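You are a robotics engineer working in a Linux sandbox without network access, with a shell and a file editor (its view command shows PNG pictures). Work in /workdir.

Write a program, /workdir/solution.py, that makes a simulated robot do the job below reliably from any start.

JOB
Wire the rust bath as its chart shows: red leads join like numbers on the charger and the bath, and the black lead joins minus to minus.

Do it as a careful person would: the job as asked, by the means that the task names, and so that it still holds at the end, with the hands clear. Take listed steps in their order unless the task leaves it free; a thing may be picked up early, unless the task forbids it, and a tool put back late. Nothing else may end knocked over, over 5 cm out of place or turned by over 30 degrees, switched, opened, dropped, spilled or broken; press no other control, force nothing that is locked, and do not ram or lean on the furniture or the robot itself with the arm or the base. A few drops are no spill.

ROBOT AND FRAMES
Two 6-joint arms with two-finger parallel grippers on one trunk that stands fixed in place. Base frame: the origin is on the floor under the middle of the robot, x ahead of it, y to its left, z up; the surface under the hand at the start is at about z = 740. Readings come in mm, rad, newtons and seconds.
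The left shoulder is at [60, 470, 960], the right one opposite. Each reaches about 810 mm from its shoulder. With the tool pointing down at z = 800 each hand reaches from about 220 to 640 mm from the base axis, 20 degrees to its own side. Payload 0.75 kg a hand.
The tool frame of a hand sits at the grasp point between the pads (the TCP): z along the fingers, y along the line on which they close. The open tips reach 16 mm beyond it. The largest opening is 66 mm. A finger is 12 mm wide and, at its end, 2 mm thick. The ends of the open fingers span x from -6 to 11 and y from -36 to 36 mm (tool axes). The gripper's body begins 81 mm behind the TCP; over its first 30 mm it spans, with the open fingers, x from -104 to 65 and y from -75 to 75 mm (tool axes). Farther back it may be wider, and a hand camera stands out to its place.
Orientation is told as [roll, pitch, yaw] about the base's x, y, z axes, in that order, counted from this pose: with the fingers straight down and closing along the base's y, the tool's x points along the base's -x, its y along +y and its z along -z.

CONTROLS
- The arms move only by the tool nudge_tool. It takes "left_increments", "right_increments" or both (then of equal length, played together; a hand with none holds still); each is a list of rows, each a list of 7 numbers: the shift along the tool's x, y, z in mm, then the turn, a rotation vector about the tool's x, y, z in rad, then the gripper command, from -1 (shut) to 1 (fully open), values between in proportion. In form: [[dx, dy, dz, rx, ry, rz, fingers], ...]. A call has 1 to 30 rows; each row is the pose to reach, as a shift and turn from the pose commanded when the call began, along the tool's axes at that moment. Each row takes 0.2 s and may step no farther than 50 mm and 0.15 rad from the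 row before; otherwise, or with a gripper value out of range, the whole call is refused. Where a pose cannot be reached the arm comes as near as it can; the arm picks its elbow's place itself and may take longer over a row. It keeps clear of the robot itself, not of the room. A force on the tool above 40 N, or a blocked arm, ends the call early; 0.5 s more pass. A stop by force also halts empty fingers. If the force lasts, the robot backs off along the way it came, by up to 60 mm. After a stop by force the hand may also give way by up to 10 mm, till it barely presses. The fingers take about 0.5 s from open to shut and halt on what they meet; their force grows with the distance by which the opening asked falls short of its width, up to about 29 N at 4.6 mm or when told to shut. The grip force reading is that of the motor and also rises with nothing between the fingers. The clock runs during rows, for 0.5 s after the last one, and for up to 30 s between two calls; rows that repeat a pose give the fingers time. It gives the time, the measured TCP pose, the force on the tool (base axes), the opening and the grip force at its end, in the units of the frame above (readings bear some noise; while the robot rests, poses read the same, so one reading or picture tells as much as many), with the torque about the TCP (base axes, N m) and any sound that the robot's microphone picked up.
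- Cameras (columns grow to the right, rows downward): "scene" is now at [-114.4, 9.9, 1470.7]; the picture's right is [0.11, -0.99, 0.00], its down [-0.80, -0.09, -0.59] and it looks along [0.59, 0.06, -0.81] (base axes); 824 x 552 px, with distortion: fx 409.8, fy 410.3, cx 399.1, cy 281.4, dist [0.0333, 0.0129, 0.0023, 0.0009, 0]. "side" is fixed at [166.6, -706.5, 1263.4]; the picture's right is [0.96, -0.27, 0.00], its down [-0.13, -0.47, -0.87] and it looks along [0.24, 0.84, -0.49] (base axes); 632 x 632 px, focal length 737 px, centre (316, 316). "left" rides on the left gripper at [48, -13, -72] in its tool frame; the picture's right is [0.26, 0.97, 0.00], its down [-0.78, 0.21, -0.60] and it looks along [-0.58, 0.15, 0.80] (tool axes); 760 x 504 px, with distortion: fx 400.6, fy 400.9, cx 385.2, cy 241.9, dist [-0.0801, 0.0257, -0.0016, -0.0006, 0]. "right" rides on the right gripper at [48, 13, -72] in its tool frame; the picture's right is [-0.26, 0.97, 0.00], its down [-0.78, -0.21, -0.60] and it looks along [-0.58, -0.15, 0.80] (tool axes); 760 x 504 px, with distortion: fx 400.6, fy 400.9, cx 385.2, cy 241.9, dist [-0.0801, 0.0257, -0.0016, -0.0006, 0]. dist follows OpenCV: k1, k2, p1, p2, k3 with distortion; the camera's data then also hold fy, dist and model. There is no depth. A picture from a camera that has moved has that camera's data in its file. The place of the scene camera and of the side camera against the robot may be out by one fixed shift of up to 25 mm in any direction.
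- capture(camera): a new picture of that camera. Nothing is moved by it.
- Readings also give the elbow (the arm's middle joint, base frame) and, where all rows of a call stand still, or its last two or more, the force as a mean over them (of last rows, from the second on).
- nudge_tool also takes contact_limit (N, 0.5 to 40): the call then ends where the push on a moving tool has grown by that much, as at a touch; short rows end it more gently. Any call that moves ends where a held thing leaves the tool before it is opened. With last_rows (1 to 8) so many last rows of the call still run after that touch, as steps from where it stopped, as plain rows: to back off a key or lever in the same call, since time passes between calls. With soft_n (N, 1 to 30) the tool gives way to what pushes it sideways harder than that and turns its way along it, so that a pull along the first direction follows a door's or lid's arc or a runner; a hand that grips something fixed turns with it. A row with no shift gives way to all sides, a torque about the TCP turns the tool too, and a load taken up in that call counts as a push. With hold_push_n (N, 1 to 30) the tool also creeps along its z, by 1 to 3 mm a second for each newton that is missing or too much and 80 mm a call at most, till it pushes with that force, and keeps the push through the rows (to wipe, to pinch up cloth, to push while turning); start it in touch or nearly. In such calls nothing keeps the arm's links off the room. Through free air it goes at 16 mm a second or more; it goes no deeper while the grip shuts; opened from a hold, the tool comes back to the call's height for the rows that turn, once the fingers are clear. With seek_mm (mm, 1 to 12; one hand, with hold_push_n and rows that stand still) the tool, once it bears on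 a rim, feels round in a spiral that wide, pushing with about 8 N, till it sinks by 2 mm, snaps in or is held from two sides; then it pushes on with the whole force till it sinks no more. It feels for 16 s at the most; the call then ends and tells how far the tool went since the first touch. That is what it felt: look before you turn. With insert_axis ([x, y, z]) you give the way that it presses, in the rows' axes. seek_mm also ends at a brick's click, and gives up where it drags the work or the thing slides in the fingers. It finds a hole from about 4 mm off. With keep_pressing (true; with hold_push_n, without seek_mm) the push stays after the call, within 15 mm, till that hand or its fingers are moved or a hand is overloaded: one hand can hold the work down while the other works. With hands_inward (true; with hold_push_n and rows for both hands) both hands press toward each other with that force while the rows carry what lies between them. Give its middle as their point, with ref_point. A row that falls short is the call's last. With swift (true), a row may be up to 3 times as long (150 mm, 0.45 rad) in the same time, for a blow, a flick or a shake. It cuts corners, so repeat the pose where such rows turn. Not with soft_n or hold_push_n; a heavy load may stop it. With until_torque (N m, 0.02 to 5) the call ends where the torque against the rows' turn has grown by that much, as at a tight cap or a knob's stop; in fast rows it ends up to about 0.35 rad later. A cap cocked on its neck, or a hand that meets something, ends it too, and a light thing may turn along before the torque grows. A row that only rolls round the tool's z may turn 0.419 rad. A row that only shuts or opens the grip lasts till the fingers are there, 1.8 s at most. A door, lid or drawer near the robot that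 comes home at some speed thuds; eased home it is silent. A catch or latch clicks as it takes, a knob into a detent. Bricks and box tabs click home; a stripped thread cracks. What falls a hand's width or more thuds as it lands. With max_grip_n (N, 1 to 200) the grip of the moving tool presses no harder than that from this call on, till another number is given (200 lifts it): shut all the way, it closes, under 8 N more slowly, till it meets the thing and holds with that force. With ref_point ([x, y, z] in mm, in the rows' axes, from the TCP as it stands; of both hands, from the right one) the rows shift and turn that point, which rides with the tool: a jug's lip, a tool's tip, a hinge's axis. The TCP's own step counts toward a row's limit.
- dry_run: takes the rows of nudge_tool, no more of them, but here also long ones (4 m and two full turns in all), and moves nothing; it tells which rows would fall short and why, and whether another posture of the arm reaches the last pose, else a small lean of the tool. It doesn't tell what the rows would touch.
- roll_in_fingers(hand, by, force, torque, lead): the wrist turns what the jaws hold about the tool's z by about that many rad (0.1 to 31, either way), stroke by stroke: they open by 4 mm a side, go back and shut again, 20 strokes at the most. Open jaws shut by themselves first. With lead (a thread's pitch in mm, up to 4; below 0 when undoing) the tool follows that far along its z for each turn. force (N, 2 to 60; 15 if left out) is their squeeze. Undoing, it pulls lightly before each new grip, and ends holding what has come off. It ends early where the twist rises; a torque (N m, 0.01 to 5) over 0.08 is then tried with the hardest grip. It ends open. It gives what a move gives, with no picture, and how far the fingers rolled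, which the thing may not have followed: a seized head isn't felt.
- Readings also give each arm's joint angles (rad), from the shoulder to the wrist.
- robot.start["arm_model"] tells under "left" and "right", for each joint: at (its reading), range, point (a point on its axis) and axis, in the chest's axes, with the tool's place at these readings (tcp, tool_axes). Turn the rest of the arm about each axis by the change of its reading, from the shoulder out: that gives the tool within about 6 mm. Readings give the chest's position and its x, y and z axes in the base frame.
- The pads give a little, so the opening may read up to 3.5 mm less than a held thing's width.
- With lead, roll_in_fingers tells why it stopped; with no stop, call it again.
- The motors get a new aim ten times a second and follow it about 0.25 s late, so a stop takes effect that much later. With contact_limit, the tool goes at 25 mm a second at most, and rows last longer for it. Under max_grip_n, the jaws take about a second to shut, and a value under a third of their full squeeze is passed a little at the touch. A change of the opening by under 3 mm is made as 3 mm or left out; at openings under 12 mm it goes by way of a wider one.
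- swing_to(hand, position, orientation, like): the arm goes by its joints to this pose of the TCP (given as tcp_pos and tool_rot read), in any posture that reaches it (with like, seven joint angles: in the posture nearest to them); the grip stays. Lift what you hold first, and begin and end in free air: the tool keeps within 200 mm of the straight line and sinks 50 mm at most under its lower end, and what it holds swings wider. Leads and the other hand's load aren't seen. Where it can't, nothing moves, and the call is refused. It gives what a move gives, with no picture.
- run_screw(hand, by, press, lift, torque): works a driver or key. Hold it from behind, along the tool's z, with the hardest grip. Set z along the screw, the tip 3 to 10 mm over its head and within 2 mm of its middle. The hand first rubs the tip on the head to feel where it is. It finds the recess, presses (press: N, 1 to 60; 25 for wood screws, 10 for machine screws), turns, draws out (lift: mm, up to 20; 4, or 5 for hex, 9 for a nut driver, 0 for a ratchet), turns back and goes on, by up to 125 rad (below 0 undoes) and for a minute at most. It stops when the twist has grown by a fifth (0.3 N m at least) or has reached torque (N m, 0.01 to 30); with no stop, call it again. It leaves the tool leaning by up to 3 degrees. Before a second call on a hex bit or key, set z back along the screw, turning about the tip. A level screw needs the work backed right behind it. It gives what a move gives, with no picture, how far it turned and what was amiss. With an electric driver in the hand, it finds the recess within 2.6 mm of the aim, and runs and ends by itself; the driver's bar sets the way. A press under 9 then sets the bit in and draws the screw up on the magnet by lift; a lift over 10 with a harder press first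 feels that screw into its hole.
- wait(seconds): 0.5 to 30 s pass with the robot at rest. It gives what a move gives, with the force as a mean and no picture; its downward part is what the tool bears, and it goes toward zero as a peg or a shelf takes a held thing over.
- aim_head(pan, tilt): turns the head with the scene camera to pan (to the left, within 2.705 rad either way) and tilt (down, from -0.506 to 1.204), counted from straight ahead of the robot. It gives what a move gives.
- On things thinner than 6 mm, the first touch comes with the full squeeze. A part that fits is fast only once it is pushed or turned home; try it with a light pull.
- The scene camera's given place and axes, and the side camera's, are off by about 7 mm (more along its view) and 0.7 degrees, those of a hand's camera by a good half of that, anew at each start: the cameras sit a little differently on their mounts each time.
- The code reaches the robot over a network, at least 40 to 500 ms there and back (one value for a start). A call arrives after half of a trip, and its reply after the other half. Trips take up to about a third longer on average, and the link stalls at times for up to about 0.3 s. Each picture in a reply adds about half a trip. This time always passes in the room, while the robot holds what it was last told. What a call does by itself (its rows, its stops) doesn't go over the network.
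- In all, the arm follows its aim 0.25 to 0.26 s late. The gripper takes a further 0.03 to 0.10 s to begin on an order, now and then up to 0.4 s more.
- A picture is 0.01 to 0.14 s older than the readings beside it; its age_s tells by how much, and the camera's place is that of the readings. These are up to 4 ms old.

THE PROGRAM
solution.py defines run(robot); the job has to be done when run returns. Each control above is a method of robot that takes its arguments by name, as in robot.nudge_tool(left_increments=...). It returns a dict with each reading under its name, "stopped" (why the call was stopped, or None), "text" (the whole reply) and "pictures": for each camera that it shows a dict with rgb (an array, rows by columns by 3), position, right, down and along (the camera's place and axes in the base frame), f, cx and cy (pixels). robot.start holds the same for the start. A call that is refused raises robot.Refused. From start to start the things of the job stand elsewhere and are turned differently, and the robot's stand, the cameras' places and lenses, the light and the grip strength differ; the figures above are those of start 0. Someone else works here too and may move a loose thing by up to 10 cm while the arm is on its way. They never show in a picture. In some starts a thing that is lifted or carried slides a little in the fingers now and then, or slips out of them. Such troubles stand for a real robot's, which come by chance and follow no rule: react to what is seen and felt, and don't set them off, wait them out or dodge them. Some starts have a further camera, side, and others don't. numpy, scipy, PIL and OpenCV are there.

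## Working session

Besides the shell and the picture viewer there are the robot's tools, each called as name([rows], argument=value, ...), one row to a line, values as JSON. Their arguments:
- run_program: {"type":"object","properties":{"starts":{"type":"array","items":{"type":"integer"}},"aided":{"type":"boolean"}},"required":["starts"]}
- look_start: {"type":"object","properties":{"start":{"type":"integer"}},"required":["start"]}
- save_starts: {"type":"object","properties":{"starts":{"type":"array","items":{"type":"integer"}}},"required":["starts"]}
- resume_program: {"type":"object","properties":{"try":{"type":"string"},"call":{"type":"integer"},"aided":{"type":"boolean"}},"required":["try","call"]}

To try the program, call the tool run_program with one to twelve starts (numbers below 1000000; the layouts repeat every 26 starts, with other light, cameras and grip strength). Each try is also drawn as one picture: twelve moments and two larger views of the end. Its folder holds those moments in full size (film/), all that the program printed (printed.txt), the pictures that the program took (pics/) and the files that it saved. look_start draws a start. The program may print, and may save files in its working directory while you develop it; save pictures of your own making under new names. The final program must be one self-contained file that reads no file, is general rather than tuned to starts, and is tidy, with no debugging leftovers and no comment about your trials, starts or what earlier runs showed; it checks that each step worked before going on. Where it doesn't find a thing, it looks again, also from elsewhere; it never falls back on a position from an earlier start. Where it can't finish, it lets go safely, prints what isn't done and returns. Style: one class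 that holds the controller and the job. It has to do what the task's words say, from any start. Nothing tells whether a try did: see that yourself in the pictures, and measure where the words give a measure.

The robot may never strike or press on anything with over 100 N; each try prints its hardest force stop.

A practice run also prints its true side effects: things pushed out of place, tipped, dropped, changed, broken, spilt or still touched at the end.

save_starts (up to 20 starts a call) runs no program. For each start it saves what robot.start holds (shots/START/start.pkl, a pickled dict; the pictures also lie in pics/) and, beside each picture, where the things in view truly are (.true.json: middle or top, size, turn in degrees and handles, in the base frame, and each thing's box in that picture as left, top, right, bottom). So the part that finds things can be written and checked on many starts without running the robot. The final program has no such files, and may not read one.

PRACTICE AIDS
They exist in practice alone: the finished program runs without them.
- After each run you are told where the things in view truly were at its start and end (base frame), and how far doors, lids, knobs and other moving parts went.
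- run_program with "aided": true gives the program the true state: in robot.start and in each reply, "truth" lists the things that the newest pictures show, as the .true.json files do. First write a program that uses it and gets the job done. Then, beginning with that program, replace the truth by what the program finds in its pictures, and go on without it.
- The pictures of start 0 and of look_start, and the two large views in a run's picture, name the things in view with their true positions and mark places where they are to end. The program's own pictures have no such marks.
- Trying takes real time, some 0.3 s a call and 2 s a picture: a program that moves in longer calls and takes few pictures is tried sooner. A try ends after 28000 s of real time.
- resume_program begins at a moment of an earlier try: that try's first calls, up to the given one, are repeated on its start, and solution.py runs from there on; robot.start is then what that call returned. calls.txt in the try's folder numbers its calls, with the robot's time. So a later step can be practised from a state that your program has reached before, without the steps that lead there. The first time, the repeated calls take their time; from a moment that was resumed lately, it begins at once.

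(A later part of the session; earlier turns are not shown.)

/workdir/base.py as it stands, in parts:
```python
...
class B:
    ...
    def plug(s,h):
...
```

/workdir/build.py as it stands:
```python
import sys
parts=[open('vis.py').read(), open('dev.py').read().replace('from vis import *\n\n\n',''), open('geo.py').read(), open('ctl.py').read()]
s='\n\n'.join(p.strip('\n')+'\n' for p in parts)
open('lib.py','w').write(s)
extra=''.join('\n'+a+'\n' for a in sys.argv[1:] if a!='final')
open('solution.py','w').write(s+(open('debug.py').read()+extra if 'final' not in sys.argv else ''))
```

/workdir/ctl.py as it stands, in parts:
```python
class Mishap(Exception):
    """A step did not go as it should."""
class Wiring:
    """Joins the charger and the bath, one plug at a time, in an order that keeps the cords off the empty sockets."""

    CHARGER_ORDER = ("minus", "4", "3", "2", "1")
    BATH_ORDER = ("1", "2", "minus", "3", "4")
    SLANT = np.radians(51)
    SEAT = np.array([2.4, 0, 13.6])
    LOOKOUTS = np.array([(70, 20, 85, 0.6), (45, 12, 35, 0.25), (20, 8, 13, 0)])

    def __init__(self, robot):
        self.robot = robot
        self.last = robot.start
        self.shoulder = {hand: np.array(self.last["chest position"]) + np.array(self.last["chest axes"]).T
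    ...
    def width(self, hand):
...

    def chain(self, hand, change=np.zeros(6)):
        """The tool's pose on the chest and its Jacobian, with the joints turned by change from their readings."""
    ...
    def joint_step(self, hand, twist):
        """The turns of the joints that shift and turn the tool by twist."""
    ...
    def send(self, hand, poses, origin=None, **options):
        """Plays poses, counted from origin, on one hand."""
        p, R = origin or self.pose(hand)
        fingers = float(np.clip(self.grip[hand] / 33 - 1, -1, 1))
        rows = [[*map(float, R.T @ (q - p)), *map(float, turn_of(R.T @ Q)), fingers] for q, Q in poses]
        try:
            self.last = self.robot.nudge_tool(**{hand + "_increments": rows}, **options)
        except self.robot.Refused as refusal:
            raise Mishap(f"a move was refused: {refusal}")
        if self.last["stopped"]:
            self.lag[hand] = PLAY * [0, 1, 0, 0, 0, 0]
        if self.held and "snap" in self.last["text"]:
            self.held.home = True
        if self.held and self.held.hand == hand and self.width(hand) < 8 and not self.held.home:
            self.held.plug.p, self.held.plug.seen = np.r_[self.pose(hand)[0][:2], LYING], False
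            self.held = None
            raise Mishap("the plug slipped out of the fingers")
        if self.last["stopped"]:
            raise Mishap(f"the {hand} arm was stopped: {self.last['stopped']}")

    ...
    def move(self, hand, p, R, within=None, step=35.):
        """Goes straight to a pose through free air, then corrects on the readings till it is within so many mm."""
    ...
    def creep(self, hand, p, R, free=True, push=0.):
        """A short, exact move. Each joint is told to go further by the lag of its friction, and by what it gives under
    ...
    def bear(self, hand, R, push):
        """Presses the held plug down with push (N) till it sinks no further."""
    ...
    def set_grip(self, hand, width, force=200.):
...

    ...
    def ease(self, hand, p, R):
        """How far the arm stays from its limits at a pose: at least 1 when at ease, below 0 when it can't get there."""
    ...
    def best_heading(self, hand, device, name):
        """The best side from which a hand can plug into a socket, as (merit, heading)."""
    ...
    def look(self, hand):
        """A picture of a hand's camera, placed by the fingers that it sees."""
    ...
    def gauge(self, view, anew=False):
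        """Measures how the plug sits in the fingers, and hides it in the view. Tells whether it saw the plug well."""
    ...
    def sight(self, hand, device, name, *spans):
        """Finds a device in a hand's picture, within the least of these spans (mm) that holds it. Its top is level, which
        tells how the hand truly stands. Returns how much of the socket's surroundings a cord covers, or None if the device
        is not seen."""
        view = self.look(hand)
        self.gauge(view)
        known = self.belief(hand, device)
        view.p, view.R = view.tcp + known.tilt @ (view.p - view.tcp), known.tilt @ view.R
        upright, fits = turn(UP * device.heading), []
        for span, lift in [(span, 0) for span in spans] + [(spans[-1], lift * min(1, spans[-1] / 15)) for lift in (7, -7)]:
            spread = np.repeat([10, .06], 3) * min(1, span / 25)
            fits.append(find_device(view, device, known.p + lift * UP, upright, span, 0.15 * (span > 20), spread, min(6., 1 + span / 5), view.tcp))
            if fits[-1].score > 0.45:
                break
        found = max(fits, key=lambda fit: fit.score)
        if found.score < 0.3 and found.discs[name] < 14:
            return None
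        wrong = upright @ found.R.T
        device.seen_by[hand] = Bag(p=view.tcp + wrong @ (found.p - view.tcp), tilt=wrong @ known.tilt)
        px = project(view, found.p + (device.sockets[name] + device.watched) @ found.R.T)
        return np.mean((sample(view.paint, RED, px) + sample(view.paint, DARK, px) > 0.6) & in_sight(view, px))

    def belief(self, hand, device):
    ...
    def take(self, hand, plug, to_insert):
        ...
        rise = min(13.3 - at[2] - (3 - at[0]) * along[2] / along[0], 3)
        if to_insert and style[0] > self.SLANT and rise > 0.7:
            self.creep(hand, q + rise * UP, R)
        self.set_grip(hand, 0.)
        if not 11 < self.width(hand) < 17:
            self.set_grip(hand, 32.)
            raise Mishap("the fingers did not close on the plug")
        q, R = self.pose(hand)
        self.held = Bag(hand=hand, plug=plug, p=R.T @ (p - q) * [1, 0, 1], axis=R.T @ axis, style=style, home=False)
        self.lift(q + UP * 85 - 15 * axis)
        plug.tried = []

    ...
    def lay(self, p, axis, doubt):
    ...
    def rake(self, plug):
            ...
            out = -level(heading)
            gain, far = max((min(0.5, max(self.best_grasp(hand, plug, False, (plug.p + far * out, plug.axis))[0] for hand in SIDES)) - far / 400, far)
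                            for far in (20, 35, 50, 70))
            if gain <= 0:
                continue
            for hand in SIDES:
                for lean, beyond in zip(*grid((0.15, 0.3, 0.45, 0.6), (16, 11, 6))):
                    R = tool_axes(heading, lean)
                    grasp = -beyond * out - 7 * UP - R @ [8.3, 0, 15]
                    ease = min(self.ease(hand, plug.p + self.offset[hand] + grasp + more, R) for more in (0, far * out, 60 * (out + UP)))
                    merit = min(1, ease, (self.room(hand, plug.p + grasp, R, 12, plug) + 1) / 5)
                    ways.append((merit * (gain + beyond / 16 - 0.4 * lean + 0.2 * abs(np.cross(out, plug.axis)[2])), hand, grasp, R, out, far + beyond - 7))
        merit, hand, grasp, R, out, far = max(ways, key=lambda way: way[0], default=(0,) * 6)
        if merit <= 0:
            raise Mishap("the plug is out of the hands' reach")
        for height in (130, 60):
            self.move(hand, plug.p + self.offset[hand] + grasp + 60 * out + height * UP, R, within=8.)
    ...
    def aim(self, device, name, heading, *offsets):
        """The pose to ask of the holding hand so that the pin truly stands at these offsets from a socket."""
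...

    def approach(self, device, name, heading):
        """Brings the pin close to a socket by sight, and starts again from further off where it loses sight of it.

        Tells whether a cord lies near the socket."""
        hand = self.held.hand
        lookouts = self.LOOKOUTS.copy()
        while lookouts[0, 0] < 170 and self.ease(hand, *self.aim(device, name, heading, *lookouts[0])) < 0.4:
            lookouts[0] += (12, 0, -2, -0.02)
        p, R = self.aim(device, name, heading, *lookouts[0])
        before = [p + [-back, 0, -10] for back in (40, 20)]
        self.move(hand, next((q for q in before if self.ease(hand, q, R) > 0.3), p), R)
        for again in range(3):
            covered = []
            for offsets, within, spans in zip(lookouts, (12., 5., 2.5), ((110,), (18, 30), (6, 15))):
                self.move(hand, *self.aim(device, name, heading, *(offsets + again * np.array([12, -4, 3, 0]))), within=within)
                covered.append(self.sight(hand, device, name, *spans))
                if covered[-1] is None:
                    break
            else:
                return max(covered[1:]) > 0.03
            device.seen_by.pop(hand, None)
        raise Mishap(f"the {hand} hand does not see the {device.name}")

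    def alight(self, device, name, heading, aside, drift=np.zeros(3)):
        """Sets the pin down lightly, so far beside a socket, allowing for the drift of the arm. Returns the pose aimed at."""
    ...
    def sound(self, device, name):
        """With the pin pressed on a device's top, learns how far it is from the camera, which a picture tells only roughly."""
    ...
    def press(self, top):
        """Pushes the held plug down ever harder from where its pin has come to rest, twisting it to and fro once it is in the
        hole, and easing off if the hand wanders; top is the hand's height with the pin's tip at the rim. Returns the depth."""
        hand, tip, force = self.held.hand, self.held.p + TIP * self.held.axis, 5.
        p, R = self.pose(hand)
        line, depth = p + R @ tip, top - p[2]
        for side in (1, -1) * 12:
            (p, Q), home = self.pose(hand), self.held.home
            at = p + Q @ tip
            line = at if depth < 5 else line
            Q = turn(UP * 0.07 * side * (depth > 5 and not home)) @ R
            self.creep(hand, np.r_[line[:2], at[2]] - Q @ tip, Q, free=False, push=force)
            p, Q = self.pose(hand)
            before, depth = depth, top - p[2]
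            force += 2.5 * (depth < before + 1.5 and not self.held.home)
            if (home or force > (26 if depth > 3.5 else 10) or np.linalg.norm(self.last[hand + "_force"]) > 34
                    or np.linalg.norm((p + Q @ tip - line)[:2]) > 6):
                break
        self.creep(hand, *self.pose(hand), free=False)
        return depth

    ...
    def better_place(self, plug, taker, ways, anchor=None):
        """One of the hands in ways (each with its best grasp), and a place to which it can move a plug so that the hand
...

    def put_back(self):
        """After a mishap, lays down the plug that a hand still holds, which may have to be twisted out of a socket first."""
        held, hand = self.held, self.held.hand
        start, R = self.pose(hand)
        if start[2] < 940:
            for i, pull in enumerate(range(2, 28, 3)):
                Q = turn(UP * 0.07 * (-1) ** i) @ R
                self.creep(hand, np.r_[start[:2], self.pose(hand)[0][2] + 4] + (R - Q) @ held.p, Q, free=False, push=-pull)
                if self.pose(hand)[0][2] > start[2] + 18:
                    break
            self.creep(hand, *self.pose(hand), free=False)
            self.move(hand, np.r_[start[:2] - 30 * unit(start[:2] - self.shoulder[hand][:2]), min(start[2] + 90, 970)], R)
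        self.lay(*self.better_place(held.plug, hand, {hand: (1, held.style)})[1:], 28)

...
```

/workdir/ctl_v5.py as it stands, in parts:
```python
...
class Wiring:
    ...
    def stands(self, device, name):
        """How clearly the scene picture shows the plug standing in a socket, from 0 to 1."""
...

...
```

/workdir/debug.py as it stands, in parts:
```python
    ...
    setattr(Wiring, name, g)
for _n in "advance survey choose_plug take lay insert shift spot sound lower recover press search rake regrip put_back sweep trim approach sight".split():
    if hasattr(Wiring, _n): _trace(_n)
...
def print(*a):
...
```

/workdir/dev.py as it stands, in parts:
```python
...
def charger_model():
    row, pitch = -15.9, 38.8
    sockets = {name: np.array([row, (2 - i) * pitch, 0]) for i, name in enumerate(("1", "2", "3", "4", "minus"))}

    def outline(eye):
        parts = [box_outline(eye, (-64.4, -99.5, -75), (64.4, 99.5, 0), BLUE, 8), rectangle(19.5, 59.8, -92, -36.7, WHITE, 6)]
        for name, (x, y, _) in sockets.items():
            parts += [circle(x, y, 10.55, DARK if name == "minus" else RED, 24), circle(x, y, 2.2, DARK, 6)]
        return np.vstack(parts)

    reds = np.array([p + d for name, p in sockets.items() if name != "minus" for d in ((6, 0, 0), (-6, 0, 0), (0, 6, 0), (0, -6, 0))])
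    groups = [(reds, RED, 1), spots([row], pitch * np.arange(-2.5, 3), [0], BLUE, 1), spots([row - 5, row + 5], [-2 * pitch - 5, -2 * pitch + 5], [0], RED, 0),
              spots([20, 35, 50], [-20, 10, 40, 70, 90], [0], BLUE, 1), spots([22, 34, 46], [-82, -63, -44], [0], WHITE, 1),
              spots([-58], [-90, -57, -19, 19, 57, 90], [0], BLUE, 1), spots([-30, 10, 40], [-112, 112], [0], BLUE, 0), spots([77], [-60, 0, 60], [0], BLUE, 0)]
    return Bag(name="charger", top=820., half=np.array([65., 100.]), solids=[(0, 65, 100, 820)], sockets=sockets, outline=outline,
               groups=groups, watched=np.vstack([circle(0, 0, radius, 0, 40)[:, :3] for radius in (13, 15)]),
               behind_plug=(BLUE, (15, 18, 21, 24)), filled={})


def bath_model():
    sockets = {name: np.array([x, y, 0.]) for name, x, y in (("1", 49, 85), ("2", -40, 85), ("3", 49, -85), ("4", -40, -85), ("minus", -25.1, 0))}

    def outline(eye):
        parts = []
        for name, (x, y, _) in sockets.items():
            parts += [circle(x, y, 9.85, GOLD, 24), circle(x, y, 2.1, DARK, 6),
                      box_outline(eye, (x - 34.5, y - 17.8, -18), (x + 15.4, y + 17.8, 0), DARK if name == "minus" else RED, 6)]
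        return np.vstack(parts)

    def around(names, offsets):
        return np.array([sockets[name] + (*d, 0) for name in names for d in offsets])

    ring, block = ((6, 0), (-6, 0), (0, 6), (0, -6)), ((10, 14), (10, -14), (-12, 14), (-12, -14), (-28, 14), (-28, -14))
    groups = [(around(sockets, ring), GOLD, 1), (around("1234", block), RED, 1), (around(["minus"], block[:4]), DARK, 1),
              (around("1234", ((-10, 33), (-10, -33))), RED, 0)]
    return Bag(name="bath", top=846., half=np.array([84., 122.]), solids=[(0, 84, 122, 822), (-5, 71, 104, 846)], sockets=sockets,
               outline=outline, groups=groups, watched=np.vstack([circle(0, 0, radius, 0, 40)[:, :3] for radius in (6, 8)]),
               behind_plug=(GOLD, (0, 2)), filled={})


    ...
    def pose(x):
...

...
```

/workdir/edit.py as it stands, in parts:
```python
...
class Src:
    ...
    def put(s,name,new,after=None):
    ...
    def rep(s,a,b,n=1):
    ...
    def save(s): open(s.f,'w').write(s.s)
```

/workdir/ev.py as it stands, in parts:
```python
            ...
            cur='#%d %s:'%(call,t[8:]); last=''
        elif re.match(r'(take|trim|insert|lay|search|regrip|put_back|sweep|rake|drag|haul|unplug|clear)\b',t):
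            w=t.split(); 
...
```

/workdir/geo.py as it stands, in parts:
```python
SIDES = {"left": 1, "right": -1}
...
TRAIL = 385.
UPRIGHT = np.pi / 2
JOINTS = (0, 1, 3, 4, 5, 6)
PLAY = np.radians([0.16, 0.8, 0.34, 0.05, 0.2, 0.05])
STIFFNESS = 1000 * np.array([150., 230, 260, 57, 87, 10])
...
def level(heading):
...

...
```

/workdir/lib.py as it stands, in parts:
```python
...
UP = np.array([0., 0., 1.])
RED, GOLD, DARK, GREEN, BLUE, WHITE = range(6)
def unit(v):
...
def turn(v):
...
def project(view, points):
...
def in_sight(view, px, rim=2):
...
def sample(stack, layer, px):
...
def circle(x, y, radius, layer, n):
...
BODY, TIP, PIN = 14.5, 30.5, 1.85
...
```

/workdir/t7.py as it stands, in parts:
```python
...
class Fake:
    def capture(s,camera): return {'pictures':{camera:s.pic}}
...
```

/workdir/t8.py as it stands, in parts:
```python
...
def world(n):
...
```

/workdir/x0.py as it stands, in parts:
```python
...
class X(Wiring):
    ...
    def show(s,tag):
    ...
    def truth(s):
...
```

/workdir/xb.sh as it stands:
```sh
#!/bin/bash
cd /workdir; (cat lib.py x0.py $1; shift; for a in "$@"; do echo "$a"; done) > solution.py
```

```bash
cd /workdir && cat > x3.py <<'EOF'
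def run(robot):
    s=X(robot); h=s.h; held=s.held
    held.p=np.array(HP); a=np.radians(SL); held.axis=np.array([np.sin(a),0,np.cos(a)]); held.home=False
    s.mount={}; s.offset={k:np.zeros(3) for k in SIDES}; s.devices=[]; s.plugs=[]; held.plug.mate=None
    s.path=lambda hand,start,goal,step:[goal]
    s.lag[h]=np.array(LAG(s))
    s.creep(h,*s.pose(h),free=False); s.show('unload'); s.truth()
    p,R=s.pose(h)
    face=np.r_[p[:2],TOP-11.5]+R@(held.p-BODY*held.axis)
    s.set_grip(h,22.)
    corner=np.array([8.3,0,15])
    goal=face+5.5*UP-R@corner
    s.move(h,goal,R,within=1.5); s.show('up'); print(goal-s.p0); s.truth()
    s.held.home=True
    s.set_grip(h,0.,5.); print('w',s.width(h)); s.truth()
    held.p=corner-TIP*held.axis
    line=s.pose(h)[0]
    for F in (4,8,12,16,20,23,26,29,32):
        for k in range(3):
            z=s.pose(h)[0][2]
            s.creep(h,np.r_[line[:2],z],R,free=False,push=F)
            sn=s.show('F%d'%F)
            if sn or s.pose(h)[0][2]>z-1.5: break
        if sn: break
    s.truth(); s.robot.capture(camera='scene')
    s.creep(h,*s.pose(h),free=False); s.set_grip(h,26.); s.truth()
def LAG(s):
    p,R=s.pose(s.h); J=s.chain(s.h)[2]
    return np.sign(s.joint_step(s.h,np.r_[-2*UP,0,0,0]))*PLAY+J.T@np.r_[-F0*UP,np.cross(R@(s.held.p+TIP*s.held.axis),-F0*UP)]/STIFFNESS
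EOF
./xb.sh x3.py 'HP=[3.8,0,15.1];SL=54.4;TOP=885.96;F0=20'; sed -n 760,766p runs/030_start9/calls.txt | cut -c1-150
```

```text
760 959.4 s nudge_tool
761 961.9 s nudge_tool
762 963.9 s nudge_tool
763 966.3 s nudge_tool
764 968.6 s nudge_tool
765 971.3 s nudge_tool
766 973.5 s nudge_tool
```

resume_program(try="030_start9", call=764, aided=true)

```text
start 9: the program ran to its end; ended at 998 s after 25 calls; force stops 0; side effects: none; picture: runs/031_start9/film.png
truly, at the start (base frame, mm): red lead middle [295.0, 57.0, 743.0]; red banana plug middle [303.0, 325.0, 747.0], turned 177.0 degrees; red banana plug middle [288.0, -212.0, 747.0], turned 176.0 degrees; red lead middle [331.0, 30.0, 743.0]; red banana plug middle [337.0, 299.0, 747.0], turned 177.0 degrees; red banana plug middle [326.0, -239.0, 747.0], turned 177.0 degrees; red lead middle [402.0, 27.0, 743.0]; red banana plug middle [402.0, 296.0, 747.0], turned -180.0 degrees; red banana plug middle [402.0, -242.0, 747.0], turned 180.0 degrees; red lead middle [435.0, 35.0, 743.0]; red banana plug middle [435.0, 304.0, 747.0], turned -180.0 degrees; red banana plug middle [435.0, -234.0, 747.0], turned 180.0 degrees; black lead middle [367.0, 31.0, 743.0]; black banana plug middle [370.0, 300.0, 747.0], turned 178.0 degrees; black banana plug middle [364.0, -238.0, 747.0], turned 177.0 degrees; blue charger middle [525.0, 168.0, 780.0], turned -90.0 degrees
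truly, at the end (base frame, mm): red lead middle [518.0, 98.0, 870.0]; red banana plug middle [508.0, 244.0, 831.0], turned -4.0 degrees; red banana plug middle [612.0, 14.0, 857.0], turned -137.0 degrees; red lead middle [497.0, 67.0, 855.0]; red banana plug middle [508.0, 206.0, 831.0], turned -5.0 degrees; red banana plug middle [521.0, 16.0, 860.0], turned -151.0 degrees; red lead middle [458.0, 8.0, 803.0]; red banana plug middle [508.0, 168.0, 831.0], turned -2.0 degrees; red banana plug middle [404.0, -217.0, 748.0], turned 174.0 degrees; red lead middle [467.0, -9.0, 803.0]; red banana plug middle [508.0, 130.0, 831.0], turned -28.0 degrees; red banana plug middle [434.0, -231.0, 748.0], turned 177.0 degrees; black lead middle [473.0, -57.0, 816.0]; black banana plug middle [508.0, 92.0, 831.0], turned -6.0 degrees; black banana plug middle [365.0, -259.0, 748.0], turned -18.0 degrees; grey rust bath middle [556.0, -71.0, 793.0], turned -91.0 degrees
unload [-0.2  0.1  0.1] rot [-0.3 -0.1  0.4] F [ 1.  1. -2.] T [-0.1  0.   0. ]  
  true [521.0, 15.0, 860.0] 2 -146.0
up [ 2.1  1.1 24.5] rot [-0.1 -0.2  0.6] F [0. 2. 2.] T [-0.1  0.  -0.1]  
[ 2.6  1.  24.9]
  true [521.0, 15.0, 861.0] 1 -148.0
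w 5.9
  true [521.0, 15.0, 861.0] 1 -148.0
F4 [ 2.7  0.9 23.5] rot [-0.2 -0.2  0.5] F [-2. -3.  6.] T [-0.1 -0.1 -0.1]  
F8 [ 1.7  1.  19.1] rot [-0.4  0.2  0.5] F [-1.  2. 10.] T [ 0.  -0.1  0. ]  
F8 [ 1.7  0.9 18.9] rot [-0.3 -0.3  0.3] F [-0.  2. 12.] T [-0.1 -0.  -0.1]  
F12 [ 2.   1.1 18.7] rot [-0.4 -0.4  0.7] F [-1.  4. 18.] T [-0.1 -0.1 -0.1]  
F16 [ 2.   1.1 18.6] rot [-0.4 -0.2  0.4] F [-5. -5. 19.] T [-0.  -0.2  0.1]  
F20 [ 1.6  1.1 17.9] rot [-0.7 -0.2  0.6] F [-0.  3. 27.] T [-0.1 -0.2 -0.1]  
F23 [ 1.4  1.2 17.6] rot [-0.7 -0.2  0.6] F [ 0.  2. 28.] T [-0.  -0.2  0. ]  
F26 [ 0.8  1.1 17.2] rot [-0.7 -0.2  0.8] F [-0.  4. 34.] T [-0.  -0.2 -0.1]  
F29 [ 0.5  1.3 17. ] rot [-0.7 -0.2  0.8] F [-4. -2. 34.] T [-0.1 -0.3  0. ]  
F32 [-0.6  1.3 16.4] rot [-0.8 -0.   0.6] F [-2.  0. 37.] T [-0.2 -0.3 -0.1]  
  true [521.0, 16.0, 859.0] 1 -149.0
  true [521.0, 16.0, 860.0] 1 -151.0
```

```bash
cd /workdir && python3 build.py && ls runs/031_start9/pics | tail -8 && python3 - <<'EOF'
import cv2,glob,numpy as np
f=sorted(glob.glob('runs/031_start9/pics/*right.png'))[-4:]
ims=[cv2.resize(cv2.imread(x)[60:400,180:600],None,fx=1.5,fy=1.5) for x in (f[0],f[1],f[2],f[3])]
cv2.imwrite('v/a.png',np.vstack([np.hstack(ims[:2]),np.hstack(ims[2:])]))
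print(f)
EOF
```

```text
833_right.json
833_right.png
845_right.json
845_right.png
846_scene.json
846_scene.png
849_right.json
849_right.png
['runs/031_start9/pics/831_right.png', 'runs/031_start9/pics/833_right.png', 'runs/031_start9/pics/845_right.png', 'runs/031_start9/pics/849_right.png']
```

View /workdir/v/a.png

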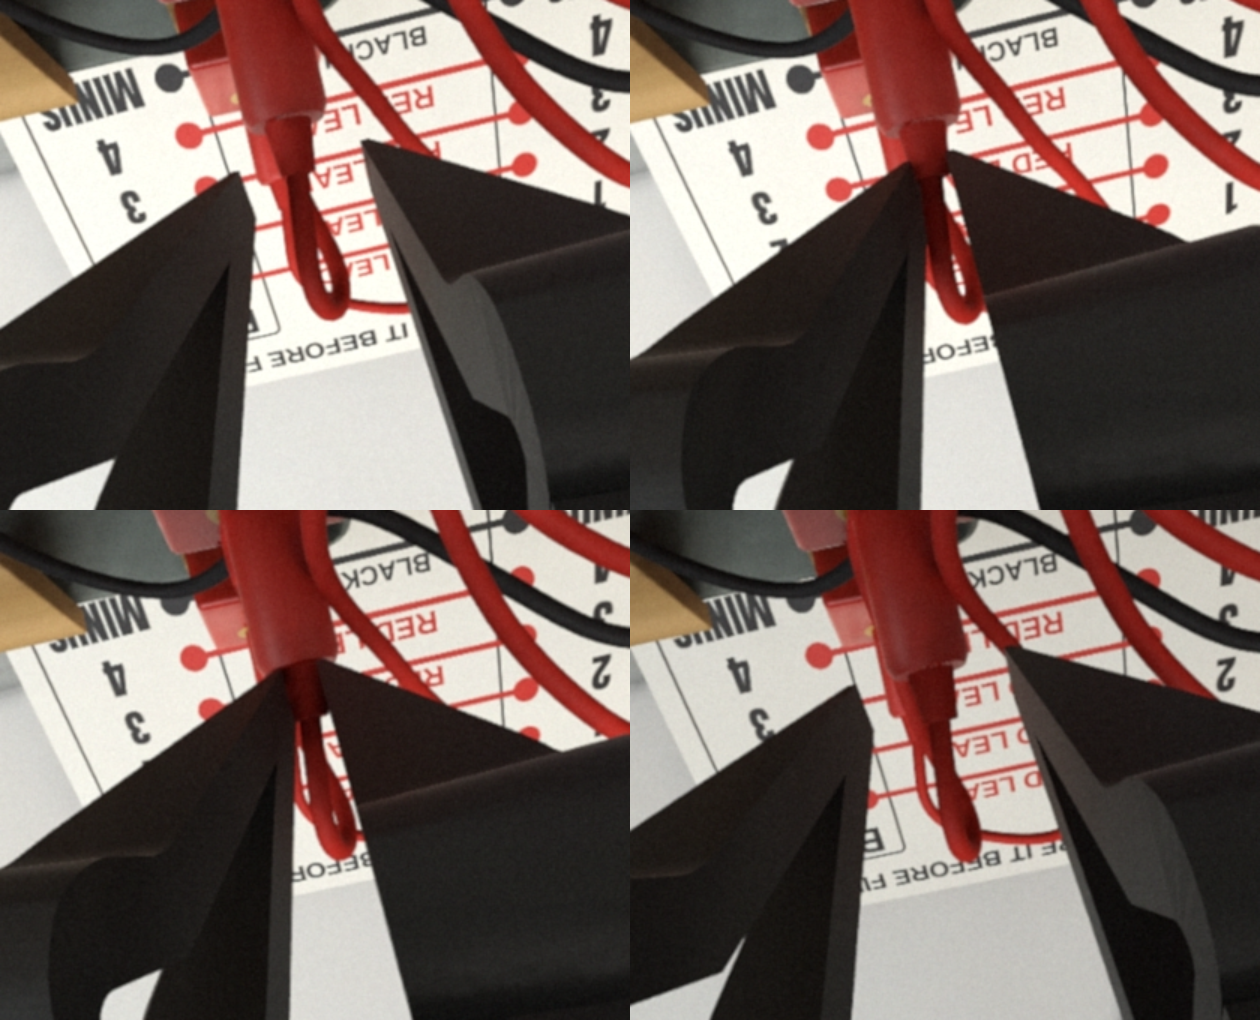

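```bash
cd /workdir && ls runs/031_start9/pics | tail -22 | grep png; python3 - <<'EOF'
import cv2,glob,numpy as np
f=sorted(glob.glob('runs/031_start9/pics/*right.png'))
g=sorted(glob.glob('runs/030_start9/pics/7[34]*right.png'))
print(g)
ims=[cv2.resize((255*(cv2.imread(x)[0:200,240:500]/255.)**.7).astype(np.uint8),None,fx=2.4,fy=2.4,interpolation=cv2.INTER_CUBIC) for x in (g[-2],g[-1],f[-5],f[-1])]
cv2.imwrite('v/a.png',np.vstack([np.hstack(ims[:2]),np.hstack(ims[2:])]))
EOF
```

```text
825_right.png
831_right.png
833_right.png
845_right.png
846_scene.png
849_right.png
['runs/030_start9/pics/734_right.png', 'runs/030_start9/pics/744_right.png']
```

View /workdir/v/a.png

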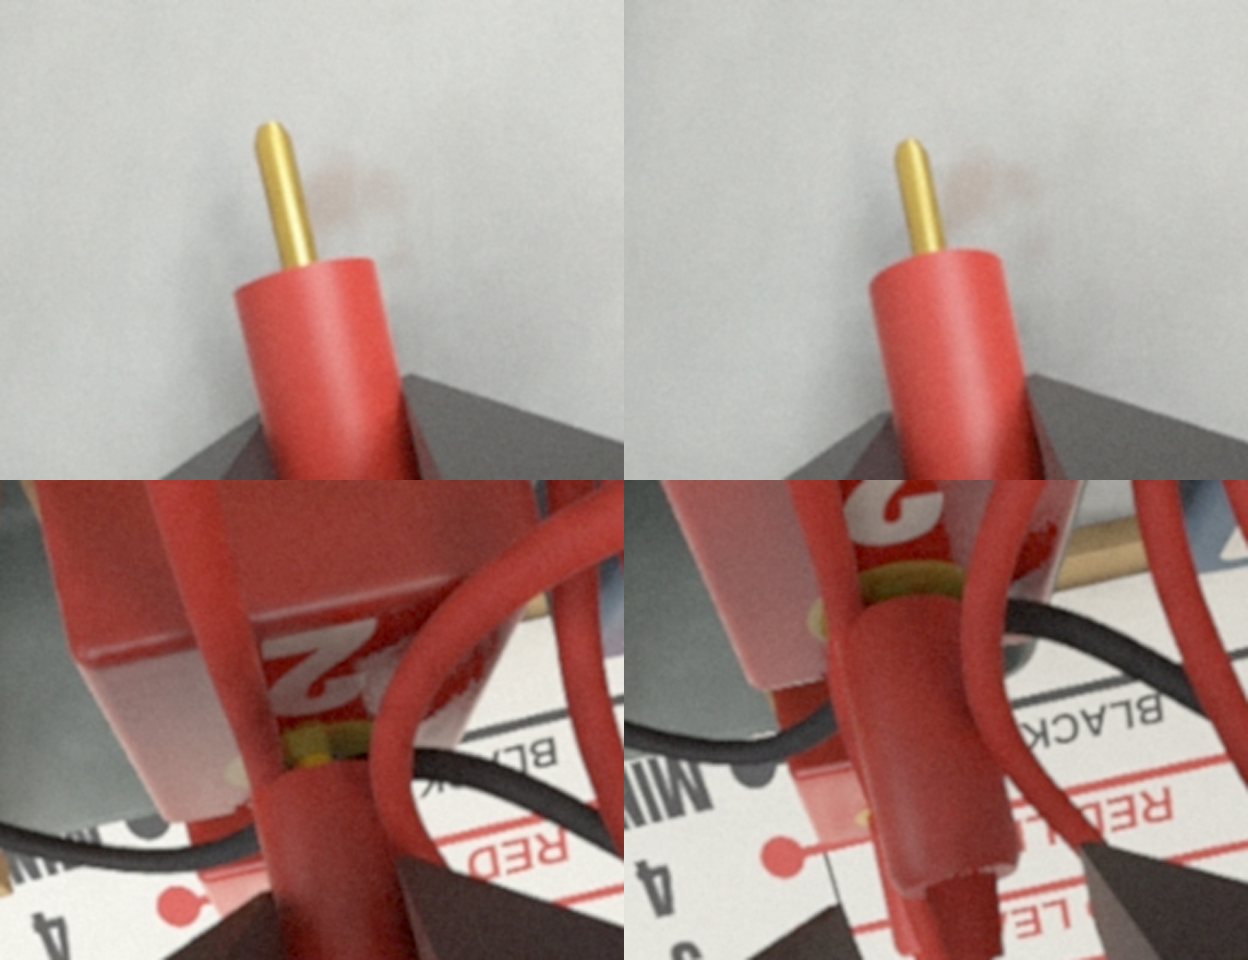

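```bash
cd /workdir
cat t8.py t12.py t13.py; grep -c "^ *sweep" runs/030_*/log.txt; grep -c "^ *insert" runs/030_*/log.txt
```

```text
from lib import *
import pickle,json
np.set_printoptions(precision=1,suppress=True,linewidth=200)
def world(n):
    st=pickle.load(open(f"shots/{n}/start.pkl",'rb')); T={}
    import glob
    for f in glob.glob(f'shots/{n}/pics/*.true.json'):
        for t in json.load(open(f))['things']: T[(t['name'],tuple(t['centre']))]=t
    w=Wiring(Bag(start=st)); T=list(T.values())
    import os
    C=pickle.load(open('worlds.pkl','rb')) if os.path.exists('worlds.pkl') else {}
    if n not in C:
        v=make_view(st['pictures']['scene']); F=[find_device(v,d,np.array([520,50,d.top]),np.eye(3),300,0.55,[8,8,.5,.005,.005,.08],8) for d in w.devices]
        t=[t for t in T if 'bath' in t['name']]; P=np.array([t['centre'] for t in T if 'plug' in t['name']])
        ds=np.array([P[np.linalg.norm(P-q.p,axis=1).argmin()]-q.p-3.5*q.axis for q in lying_plugs(v,LYING,.5) if q.edges>.7]); sh=np.r_[t[0]['centre'][:2]-F[1].p[:2],0] if t else np.median(ds,0)*[1,1,0]
        C[n]=[(f.p+sh,heading_of(f.R[:,0]),f.score) for f in F]; pickle.dump(C,open('worlds.pkl','wb'))
    for d,c in zip(w.devices,C[n]): d.p,d.heading,d.score=c
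    P=[t for t in T if 'plug' in t['name']]; mid=np.mean([t['centre'][1] for t in P])
    for t in P:
        a=level(np.radians(t['yaw']+90)); a=a*np.sign(a[1])*np.sign(t['centre'][1]-mid)
        w.plugs.append(Bag(p=np.array([*t['centre'][:2],LYING])-3.5*a,axis=a,colour=RED if 'red' in t['name'] else DARK,seen=True,missed=False,stirred=False,mate=None,socket=None,tried=[],laid=[]))
    return w
if __name__=='__main__':
  for n in range(26):
    w=world(n)
    if not w: print(n,'none'); continue
    o='%2d %.1f %.1f'%(n,*[d.score for d in w.devices])
    for p in sorted(w.plugs,key=lambda p:-p.p[0])[:4]:
        gap=min(box_distance(p.p,d.p,d.heading,[*d.half,200]) for d in w.devices)
        a=max(w.best_grasp(h,p,True)[0] for h in SIDES); b=max(w.best_grasp(h,p,False) for h in SIDES)
        o+=' | %s%3d g%3d %4.1f %4.1f r%4.2f'%('L' if p.axis[1]>0 else 'R',p.p[0],gap,a,b[0],abs(b[1][1]))
    print(o)
from t8 import *
import sys
def bh(w,h,dev,name):
    m,hd=w.best_heading(h,dev,name); return '%s%2d@%3d'%(h[0],max(m,-.1)*9.9,np.degrees(hd-dev.heading))
for n in range(int(sys.argv[1]),26,2):
    w=world(n); c,b=w.devices; P=w.plugs; w.plugs=[]
    o='%2d b(%3d,%4d,%3d) c(%3d,%4d)'%(n,*b.p[:2],np.degrees(b.heading),*(turn(-UP*b.heading)@(c.p-b.p))[:2])
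    for cf,bf,name in ((1,[], '1'),(1,['2'],'1'),(1,['2','1','minus','4'],'3'),(1,[],'2')):
        c.filled={k:P[0] for k in c.sockets} if cf else {}; b.filled={k:P[0] for k in bf}
        o+=' | '+' '.join(bh(w,h,b,name) for h in (SIDES if name in '12' else ['right']))
    print(o,flush=True)
from t8 import *
w=world(5); c,b=w.devices; P=w.plugs; w.plugs=[]; c.filled={k:P[0] for k in c.sockets}; b.filled={'2':P[0]}
axis = np.array([np.sin(w.SLANT), 0, np.cos(w.SLANT)]); held = Bag(p=9 * axis + [-4, 0, 3], axis=axis); s=w.socket(b,'1')
for hand,hs in (('right',range(-15,61,7)),('left',range(15,-61,-7))):
  for h in hs:
    poses=[w.plugging_pose(hand,s,np.radians(h),held,*at) for at in ((0,0,-16),(0,6,0),(28,0,0),*w.LOOKOUTS[1:])]
    print(hand,h,[int(w.room(hand,p,R,26,b)) for p,R in poses],[round(w.ease(hand,p,R),1).item() for p,R in poses])
runs/030_start0/log.txt:3
runs/030_start1/log.txt:0
runs/030_start12/log.txt:1
runs/030_start20/log.txt:1
runs/030_start3/log.txt:0
runs/030_start6/log.txt:2
runs/030_start7/log.txt:1
runs/030_start9/log.txt:1
runs/030_start0/log.txt:4
runs/030_start1/log.txt:2
runs/030_start12/log.txt:7
runs/030_start20/log.txt:2
runs/030_start3/log.txt:5
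runs/030_start6/log.txt:5
runs/030_start7/log.txt:2
runs/030_start9/log.txt:7
```

```bash
cd /workdir && cat > ed5.py <<'EOF'
from edit import Src
s=Src('ctl.py')
s.rep('BATH_ORDER = ("1", "2", "minus", "3", "4")','BATH_ORDER = ("2", "1", "minus", "3", "4")')
s.rep("self.width(hand) < 8 and not self.held.home","self.width(hand) < 8 and not self.held.stands")
s.rep('''        if self.held and "snap" in self.last["text"]:
            self.held.home = True
''','''        if self.held and "snap" in self.last["text"]:
            self.held.home = True
''')
s.rep("style=style, home=False)","style=style, stands=None, home=False)")
s.rep('''tells how the hand truly stands. Returns how much of the socket's surroundings a cord covers, or None if the device
        is not seen."""''','''tells how the hand truly stands. Tells whether it saw the device."""''')
s.rep('''            return None
        wrong''','''            return False
        wrong''')
s.rep('''        px = project(view, found.p + (device.sockets[name] + device.watched) @ found.R.T)
        return np.mean((sample(view.paint, RED, px) + sample(view.paint, DARK, px) > 0.6) & in_sight(view, px))
''','''        return True
''')
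s.put('approach','''
    def approach(self, device, name, heading):
        """Brings the pin close to a socket by sight, and starts again from further off where it loses sight of it."""
        hand = self.held.hand
        lookouts = self.LOOKOUTS.copy()
        while lookouts[0, 0] < 170 and self.ease(hand, *self.aim(device, name, heading, *lookouts[0])) < 0.4:
            lookouts[0] += (12, 0, -2, -0.02)
        p, R = self.aim(device, name, heading, *lookouts[0])
        before = [p + [-back, 0, -10] for back in (40, 20)]
        self.move(hand, next((q for q in before if self.ease(hand, q, R) > 0.3), p), R)
        for again in range(3):
            for offsets, within, spans in zip(lookouts, (12., 5., 2.5), ((110,), (18, 30), (6, 15))):
                self.move(hand, *self.aim(device, name, heading, *(offsets + again * np.array([12, -4, 3, 0]))), within=within)
                if not self.sight(hand, device, name, *spans):
                    break
            else:
                return
            device.seen_by.pop(hand, None)
        raise Mishap(f"the {hand} hand does not see the {device.name}")
''')
s.put('sweep','''
    def sweep(self, device, name, heading, way):
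        """Sets the pin down beside a socket and runs it round, one way (1) or the other (-1), to push any cord clear."""
        hand = self.held.hand
        self.bear(hand, self.alight(device, name, heading, 7.5)[1], 3.5)
        for angle in way * np.radians(np.arange(0, 406, 45)):
            p, R = self.aim(device, name, heading, 10.5 * np.sin(angle), 10.5 * np.cos(angle))
            self.creep(hand, np.r_[p[:2], max(self.pose(hand)[0][2], p[2] - 2)], R, free=False, push=1.5)
        self.bear(hand, R, 3.5)
''')
s.rep("force > (26 if depth > 3.5 else 10)","force > (21 if depth > 3.5 else 10)")
s.put('insert','''
    def shove(self, top):
        """Pushes a plug that stands in its socket home with the fingertips on its shoulder, for it would slide between the pads."""
        held, hand = self.held, self.held.hand
        p, R = self.pose(hand)
        held.stands = (np.r_[p[:2], top - 11.5], R)
        self.set_grip(hand, 22.)
        self.move(hand, held.stands[0] + R @ (held.p - BODY * held.axis - CORNER) + 5.5 * UP, R, within=1.5)
        self.set_grip(hand, 0., 5.)
        line = self.pose(hand)[0]
        for push in (4, 8, 8, 14, 20, 25, 29, 32):
            if not held.home and np.linalg.norm(self.last[hand + "_force"]) < 34:
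                self.creep(hand, np.r_[line[:2], self.pose(hand)[0][2]], R, free=False, push=push)
        self.creep(hand, *self.pose(hand), free=False)

    def pull_out(self):
        """Lifts the held plug off a device, twisting it out of the socket if need be."""
        held, hand = self.held, self.held.hand
        if held.stands:
            self.set_grip(hand, 22.)
            self.move(hand, *held.stands, within=1.5)
            held.stands = None
            self.set_grip(hand, 0.)
        start, R = self.pose(hand)
        for i, pull in enumerate(range(2, 28, 3)):
            Q = turn(UP * 0.07 * (-1) ** i) @ R
            self.creep(hand, np.r_[start[:2], self.pose(hand)[0][2] + 4] + (R - Q) @ held.p, Q, free=False, push=-pull)
            if self.pose(hand)[0][2] > start[2] + 18:
                break
        self.creep(hand, self.pose(hand)[0], R, free=False)
        held.home = False

    def find_hole(self, device, name, heading):
        """Sets the pin on a socket and presses, learning from each miss. Returns the hand's height at the rim and the depth."""
        hand, drift = self.held.hand, np.zeros(3)
        for _ in range(3):
            self.sound(device, name)
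            p, _ = self.alight(device, name, heading, 0, drift)
            drift = drift + 0.6 * np.clip(self.pose(hand)[0] - p, -2.5, 2.5) * [1, 1, 0]
            depth = self.press(p[2])
            if depth > 3.5:
                break
        return p[2], depth

    def insert(self, device, name):
        held, hand = self.held, self.held.hand
        _, heading = self.best_heading(hand, device, name)
        self.approach(device, name, heading)
        for way in (1, -1, 1):
            self.sweep(device, name, heading, way)
            top, depth = self.find_hole(device, name, heading)
            if depth > 8 and not held.home:
                self.shove(top)
            if held.home:
                break
            self.pull_out()
            self.gauge(self.look(hand), anew=True)
        else:
            raise Mishap("the plug does not go home")
        self.held = None
        held.plug.socket, device.filled[name] = (device, name), held.plug
        self.set_grip(hand, 26.)
        p, R = self.pose(hand)
        self.move(hand, p - 28 * level(heading) + 16 * UP, R)
        self.move(hand, p - 70 * level(heading) + 90 * UP, R)
''')
s.put('regrip','')
s.put('put_back','''
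    def put_back(self):
        """After a mishap, lays down the plug that a hand still holds."""
        held, hand = self.held, self.held.hand
        start, R = self.pose(hand)
        if start[2] < 940:
            self.pull_out()
            self.move(hand, np.r_[start[:2] - 30 * unit(start[:2] - self.shoulder[hand][:2]), min(start[2] + 90, 970)], R)
        self.lay(*self.better_place(held.plug, hand, {hand: (1, held.style)})[1:], 28)
''')
s.rep("- R @ [8.3, 0, 15]","- R @ CORNER")
s.save()
g=Src('geo.py'); g.rep("UPRIGHT = np.pi / 2\n","UPRIGHT = np.pi / 2\nCORNER = np.array([8.3, 0, 15])\n"); g.save()
d=Src('dev.py')
d.rep("""groups=groups, watched=np.vstack([circle(0, 0, radius, 0, 40)[:, :3] for radius in (13, 15)]),
               behind_plug""","groups=groups, behind_plug")
d.rep("""groups=groups, watched=np.vstack([circle(0, 0, radius, 0, 40)[:, :3] for radius in (6, 8)]),
               behind_plug""","groups=groups, behind_plug")
d.save()
b=Src('debug.py'); b.rep("rake regrip put_back","rake shove pull_out put_back"); b.save()
e=Src('ev.py'); e.rep("regrip|put_back|sweep|","shove|pull_out|put_back|"); e.save()
EOF
python3 ed5.py && python3 build.py && cat > t15.py <<'EOF'
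from t8 import *
import sys
def bh(w,dev,name):
    m,hd,h=max(w.best_heading(h,dev,name)+(h,) for h in SIDES); return '%s%2d@%3d'%(h[0],max(m,-.1)*9.9,np.degrees(hd-dev.heading))
for n in range(int(sys.argv[1]),26,2):
    w=world(n); c,b=w.devices; P=w.plugs; w.plugs=[]
    o='%2d b(%3d,%4d,%3d)'%(n,*b.p[:2],np.degrees(b.heading))
    for bf,name in (([],'2'),(['2'],'1'),(['2','1'],'minus'),(['2','1','minus'],'3'),(['2','1','minus','3'],'4'),(['2','1','minus','4'],'3'),(['2','1'],'3')):
        c.filled={k:P[0] for k in c.sockets}; b.filled={k:P[0] for k in bf}
        o+=' | '+bh(w,b,name)
    print(o,flush=True)
EOF
(python3 t15.py 0 > /tmp/a0 & python3 t15.py 1 > /tmp/a1; wait); echo "2 | 1 | m | 3 | 4 | 3 after 4 | 3 before m"; sort -n /tmp/a0 /tmp/a1
```

```text
2 | 1 | m | 3 | 4 | 3 after 4 | 3 before m
 0 b(516, -92,  0) | r 9@  0 | r 3@ 59 | r 9@  0 | r 9@  0 | r 9@  0 | r 8@ -7 | r 9@  0
 1 b(556,  21, -2) | l 9@  0 | l 8@  7 | l 9@  0 | r 9@  7 | r 9@  0 | r 4@ 59 | r 9@  7
 2 b(552,-193,  1) | r 9@  0 | r 8@ -7 | r 9@  0 | r 9@ -7 | r 9@ -7 | r 8@ -7 | r 9@ -7
 3 b(545, -32,  0) | l 9@  0 | l 4@  7 | r 9@  0 | r 9@  0 | r 9@  0 | r 8@ -7 | r 9@  0
 4 b(554, -30,  0) | l 9@  0 | l 4@-59 | r 9@  0 | r 9@  0 | r 9@  0 | r 8@ -7 | r 9@  0
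 5 b(545, -82,  0) | r 9@  0 | l 3@-52 | r 9@  0 | r 9@  0 | r 9@  0 | r 8@ -7 | r 9@  0
 6 b(566,-122, -2) | r 9@  0 | r 3@ 52 | r 9@  0 | r 9@  0 | r 9@  0 | r 8@ -7 | r 9@  0
 7 b(575, -21,  0) | l 9@  0 | l 4@-52 | r 9@  0 | r 9@  0 | r 9@  0 | r 8@ -7 | r 9@  0
 8 b(550, -91,  1) | r 9@  0 | r 3@ 52 | r 9@  0 | r 9@  0 | r 9@  0 | r 8@ -7 | r 9@  0
 9 b(566, -74, -1) | l 9@  0 | l 2@-45 | r 9@  0 | r 9@  0 | r 9@  0 | r 8@ -7 | r 9@  0
10 b(495,-132,  0) | r 9@  0 | r 8@ -7 | r 9@  0 | r 9@  0 | r 9@  0 | r 8@ -7 | r 9@  0
11 b(555, -63,  3) | l 9@  0 | r 2@ 37 | r 9@  0 | r 9@  0 | r 9@  0 | r 8@ -7 | r 9@  0
12 b(531,-118,  1) | r 9@  0 | r 4@ 59 | r 9@  0 | r 9@  0 | r 9@  0 | r 8@ -7 | r 9@  0
13 b(501, -84,  0) | r 9@  0 | l 3@-59 | r 9@  0 | r 9@  0 | r 9@  0 | r 8@ -7 | r 9@  0
14 b(514, -34, -4) | l 9@  0 | l 8@  7 | r 9@  0 | r 9@  0 | r 9@  0 | r 8@ -7 | r 9@  0
15 b(530, -70,  2) | r 9@  0 | l 3@-59 | r 9@  0 | r 9@  0 | r 9@  0 | r 8@ -7 | r 9@  0
16 b(563,  18,  0) | l 9@  0 | l 8@  7 | l 9@  0 | r 9@  7 | r 9@  0 | r 4@ 59 | r 9@  7
17 b(619, -25,  1) | l 9@  0 | l 2@-37 | r 8@ 14 | r 6@ 14 | r 9@  0 | r 3@ 45 | r 6@ 14
18 b(560, -95,  5) | r 9@  0 | l 3@-37 | r 9@  0 | r 9@ -7 | r 9@  0 | r 8@ -7 | r 9@ -7
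19 b(498, -74, -3) | r 9@  0 | l 4@-59 | r 9@  0 | r 9@  0 | r 9@  0 | r 8@ -7 | r 9@  0
20 b(551,  28, -3) | l 9@  0 | l 8@  7 | l 9@  0 | r 9@  7 | r 9@  0 | r 4@ 59 | r 9@  7
21 b(507,  20,  4) | l 9@  0 | l 8@  7 | r 9@  0 | r 9@  0 | r 9@  0 | r 8@ -7 | r 9@  0
22 b(541,-134,  0) | r 9@  0 | r 4@ 59 | r 9@  0 | r 9@  0 | r 9@  0 | r 8@ -7 | r 9@  0
23 b(571, -87,  6) | r 9@  0 | l 3@-37 | r 9@  0 | r 9@  0 | r 9@  0 | r 8@ -7 | r 9@  0
24 b(500,-132,  0) | r 9@  0 | r 8@ -7 | r 9@  0 | r 9@  0 | r 9@  0 | r 8@ -7 | r 9@  0
25 b(590,  14, -1) | l 9@  0 | l 4@-52 | l 9@ -7 | r 7@ 14 | r 9@  0 | r 4@ 52 | r 7@ 14
```

```bash
cd /workdir && for d in runs/029_* runs/030_*; do grep -B3 "^ *!! the plug is not where" $d/log.txt | grep -A1 "pic" | grep -v "^--" | sed "s#^ *#$d #" | cut -c1-260; done; cat runs/030_start7/pics/$(ls runs/030_start7/pics | grep json | sed -n 30p); ls runs/030_start7/pics | grep png | tr '\n' ' '
```

```text
runs/030_start20 #319 pic right true [368.0, -90.0, 748.0] tilt 90 yaw 14.0
runs/030_start20 plugs R[372 -35 744]100/98 K[373 -89 741]77/95 R[ 493 -140  750]24/70
runs/030_start20 #325 pic right true [368.0, -90.0, 748.0] tilt 90 yaw 14.0
runs/030_start20 plugs R[ 334 -130  745]97/96 R[ 287 -114  745]37/78 K[373 -92 744]38/75
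runs/030_start20 #331 pic right true [368.0, -90.0, 748.0] tilt 90 yaw 14.0
runs/030_start20 plugs R[ 334 -127  747]99/98 K[373 -91 743]40/87 R[ 287 -112  747]24/74
runs/030_start20 #337 pic right true [368.0, -90.0, 748.0] tilt 90 yaw 14.0
runs/030_start20 plugs R[373 -32 744]100/97 K[374 -87 742]82/94 R[ 494 -139  751]41/82 R[283 362 747]29/44
runs/030_start20 #343 pic right true [368.0, -90.0, 748.0] tilt 90 yaw 14.0
runs/030_start20 plugs R[377 -34 746]100/100 R[ 497 -141  755]100/95 R[ 289 -112  744]94/96 K[377 -88 744]67/94 R[ 337 -126  747]56/92
runs/030_start6 #7 pic left true [352.0, 246.0, 747.0] tilt 90 yaw -180.0
runs/030_start6 plugs R[440 235 746]100/100 R[360 249 743]94/100 R[280 247 742]40/80 K[326 255 739]19/77 R[ 362 -190  748]17/56
runs/030_start6 #471 pic right true [411.0, -285.0, 748.0] tilt 90 yaw 180.0
runs/030_start6 plugs 
runs/030_start6 #478 pic right true [411.0, -285.0, 748.0] tilt 90 yaw 180.0
runs/030_start6 plugs K[362 129 749]24/40 K[405 128 750]23/40
runs/030_start6 #485 pic right true [411.0, -285.0, 748.0] tilt 90 yaw 180.0
runs/030_start6 plugs 
runs/030_start7 #219 pic left true [324.0, 205.0, 755.0] tilt 115 yaw 101.0
runs/030_start7 plugs R[306 369 748]57/81 R[347 350 746]51/81 R[329 211 750]81/62
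runs/030_start7 #229 pic left true [324.0, 205.0, 755.0] tilt 115 yaw 101.0
runs/030_start7 plugs R[307 372 748]56/81 R[330 212 751]78/63 R[413 353 747]40/77 R[348 352 746]18/75 R[688 366 747]25/43 R[695 295 747]24/40
runs/030_start7 #239 pic left true [324.0, 205.0, 755.0] tilt 115 yaw 101.0
runs/030_start7 plugs R[305 368 748]53/83 R[328 211 750]93/55 R[679 281 748]29/43 R[672 340 747]26/44
runs/030_start7 #249 pic left true [324.0, 205.0, 755.0] tilt 115 yaw 101.0
runs/030_start7 plugs R[415 356 746]69/88 R[331 213 750]79/67 R[307 373 748]49/77 R[348 354 746]33/76 R[694 380 747]25/43 R[701 314 748]22/40
runs/030_start7 #259 pic left true [324.0, 205.0, 755.0] tilt 115 yaw 101.0
runs/030_start7 plugs R[326 210 749]83/58 R[304 364 748]31/65
runs/030_start9 #807 pic left true [508.0, 130.0, 831.0] tilt 0 yaw -29.0
runs/030_start9 plugs K[564 -89 827]49/47 K[506  93 826]32/42
runs/030_start9 #814 pic left true [508.0, 130.0, 831.0] tilt 0 yaw -29.0
runs/030_start9 plugs 
{"position": [323.4, 257.2, 905.1], "right": [0.7389, 0.6526, 0.1679], "down": [0.6701, -0.7378, -0.0819], "along": [0.0704, 0.173, -0.9824], "f": 400.6, "cx": 385.2, "cy": 241.9, "fy": 400.9, "dist": [-0.0801, 0.0257, -0.0016, -0.0006, 0], "model": "radial", "age_s": 0.024}000_left.png 000_right.png 000_scene.png 000_side.png 004_scene.png 008_left.png 010_left.png 013_left.png 018_left.png 028_left.png 032_left.png 035_left.png 038_left.png 061_left.png 106_left.png 112_scene.png 115_left.png 119_left.png 121_left.png 131_left.png 146_left.png 156_left.png 184_scene.png 187_left.png 190_left.png 194_left.png 204_left.png 217_left.png 226_left.png 229_left.png 233_left.png 246_scene.png 249_left.png 253_left.png 256_scene.png 259_left.png 263_left.png 266_scene.png 269_left.png 273_left.png 276_scene.png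 279_left.png 283_left.png 286_scene.png 289_left.png 293_left.png 
```

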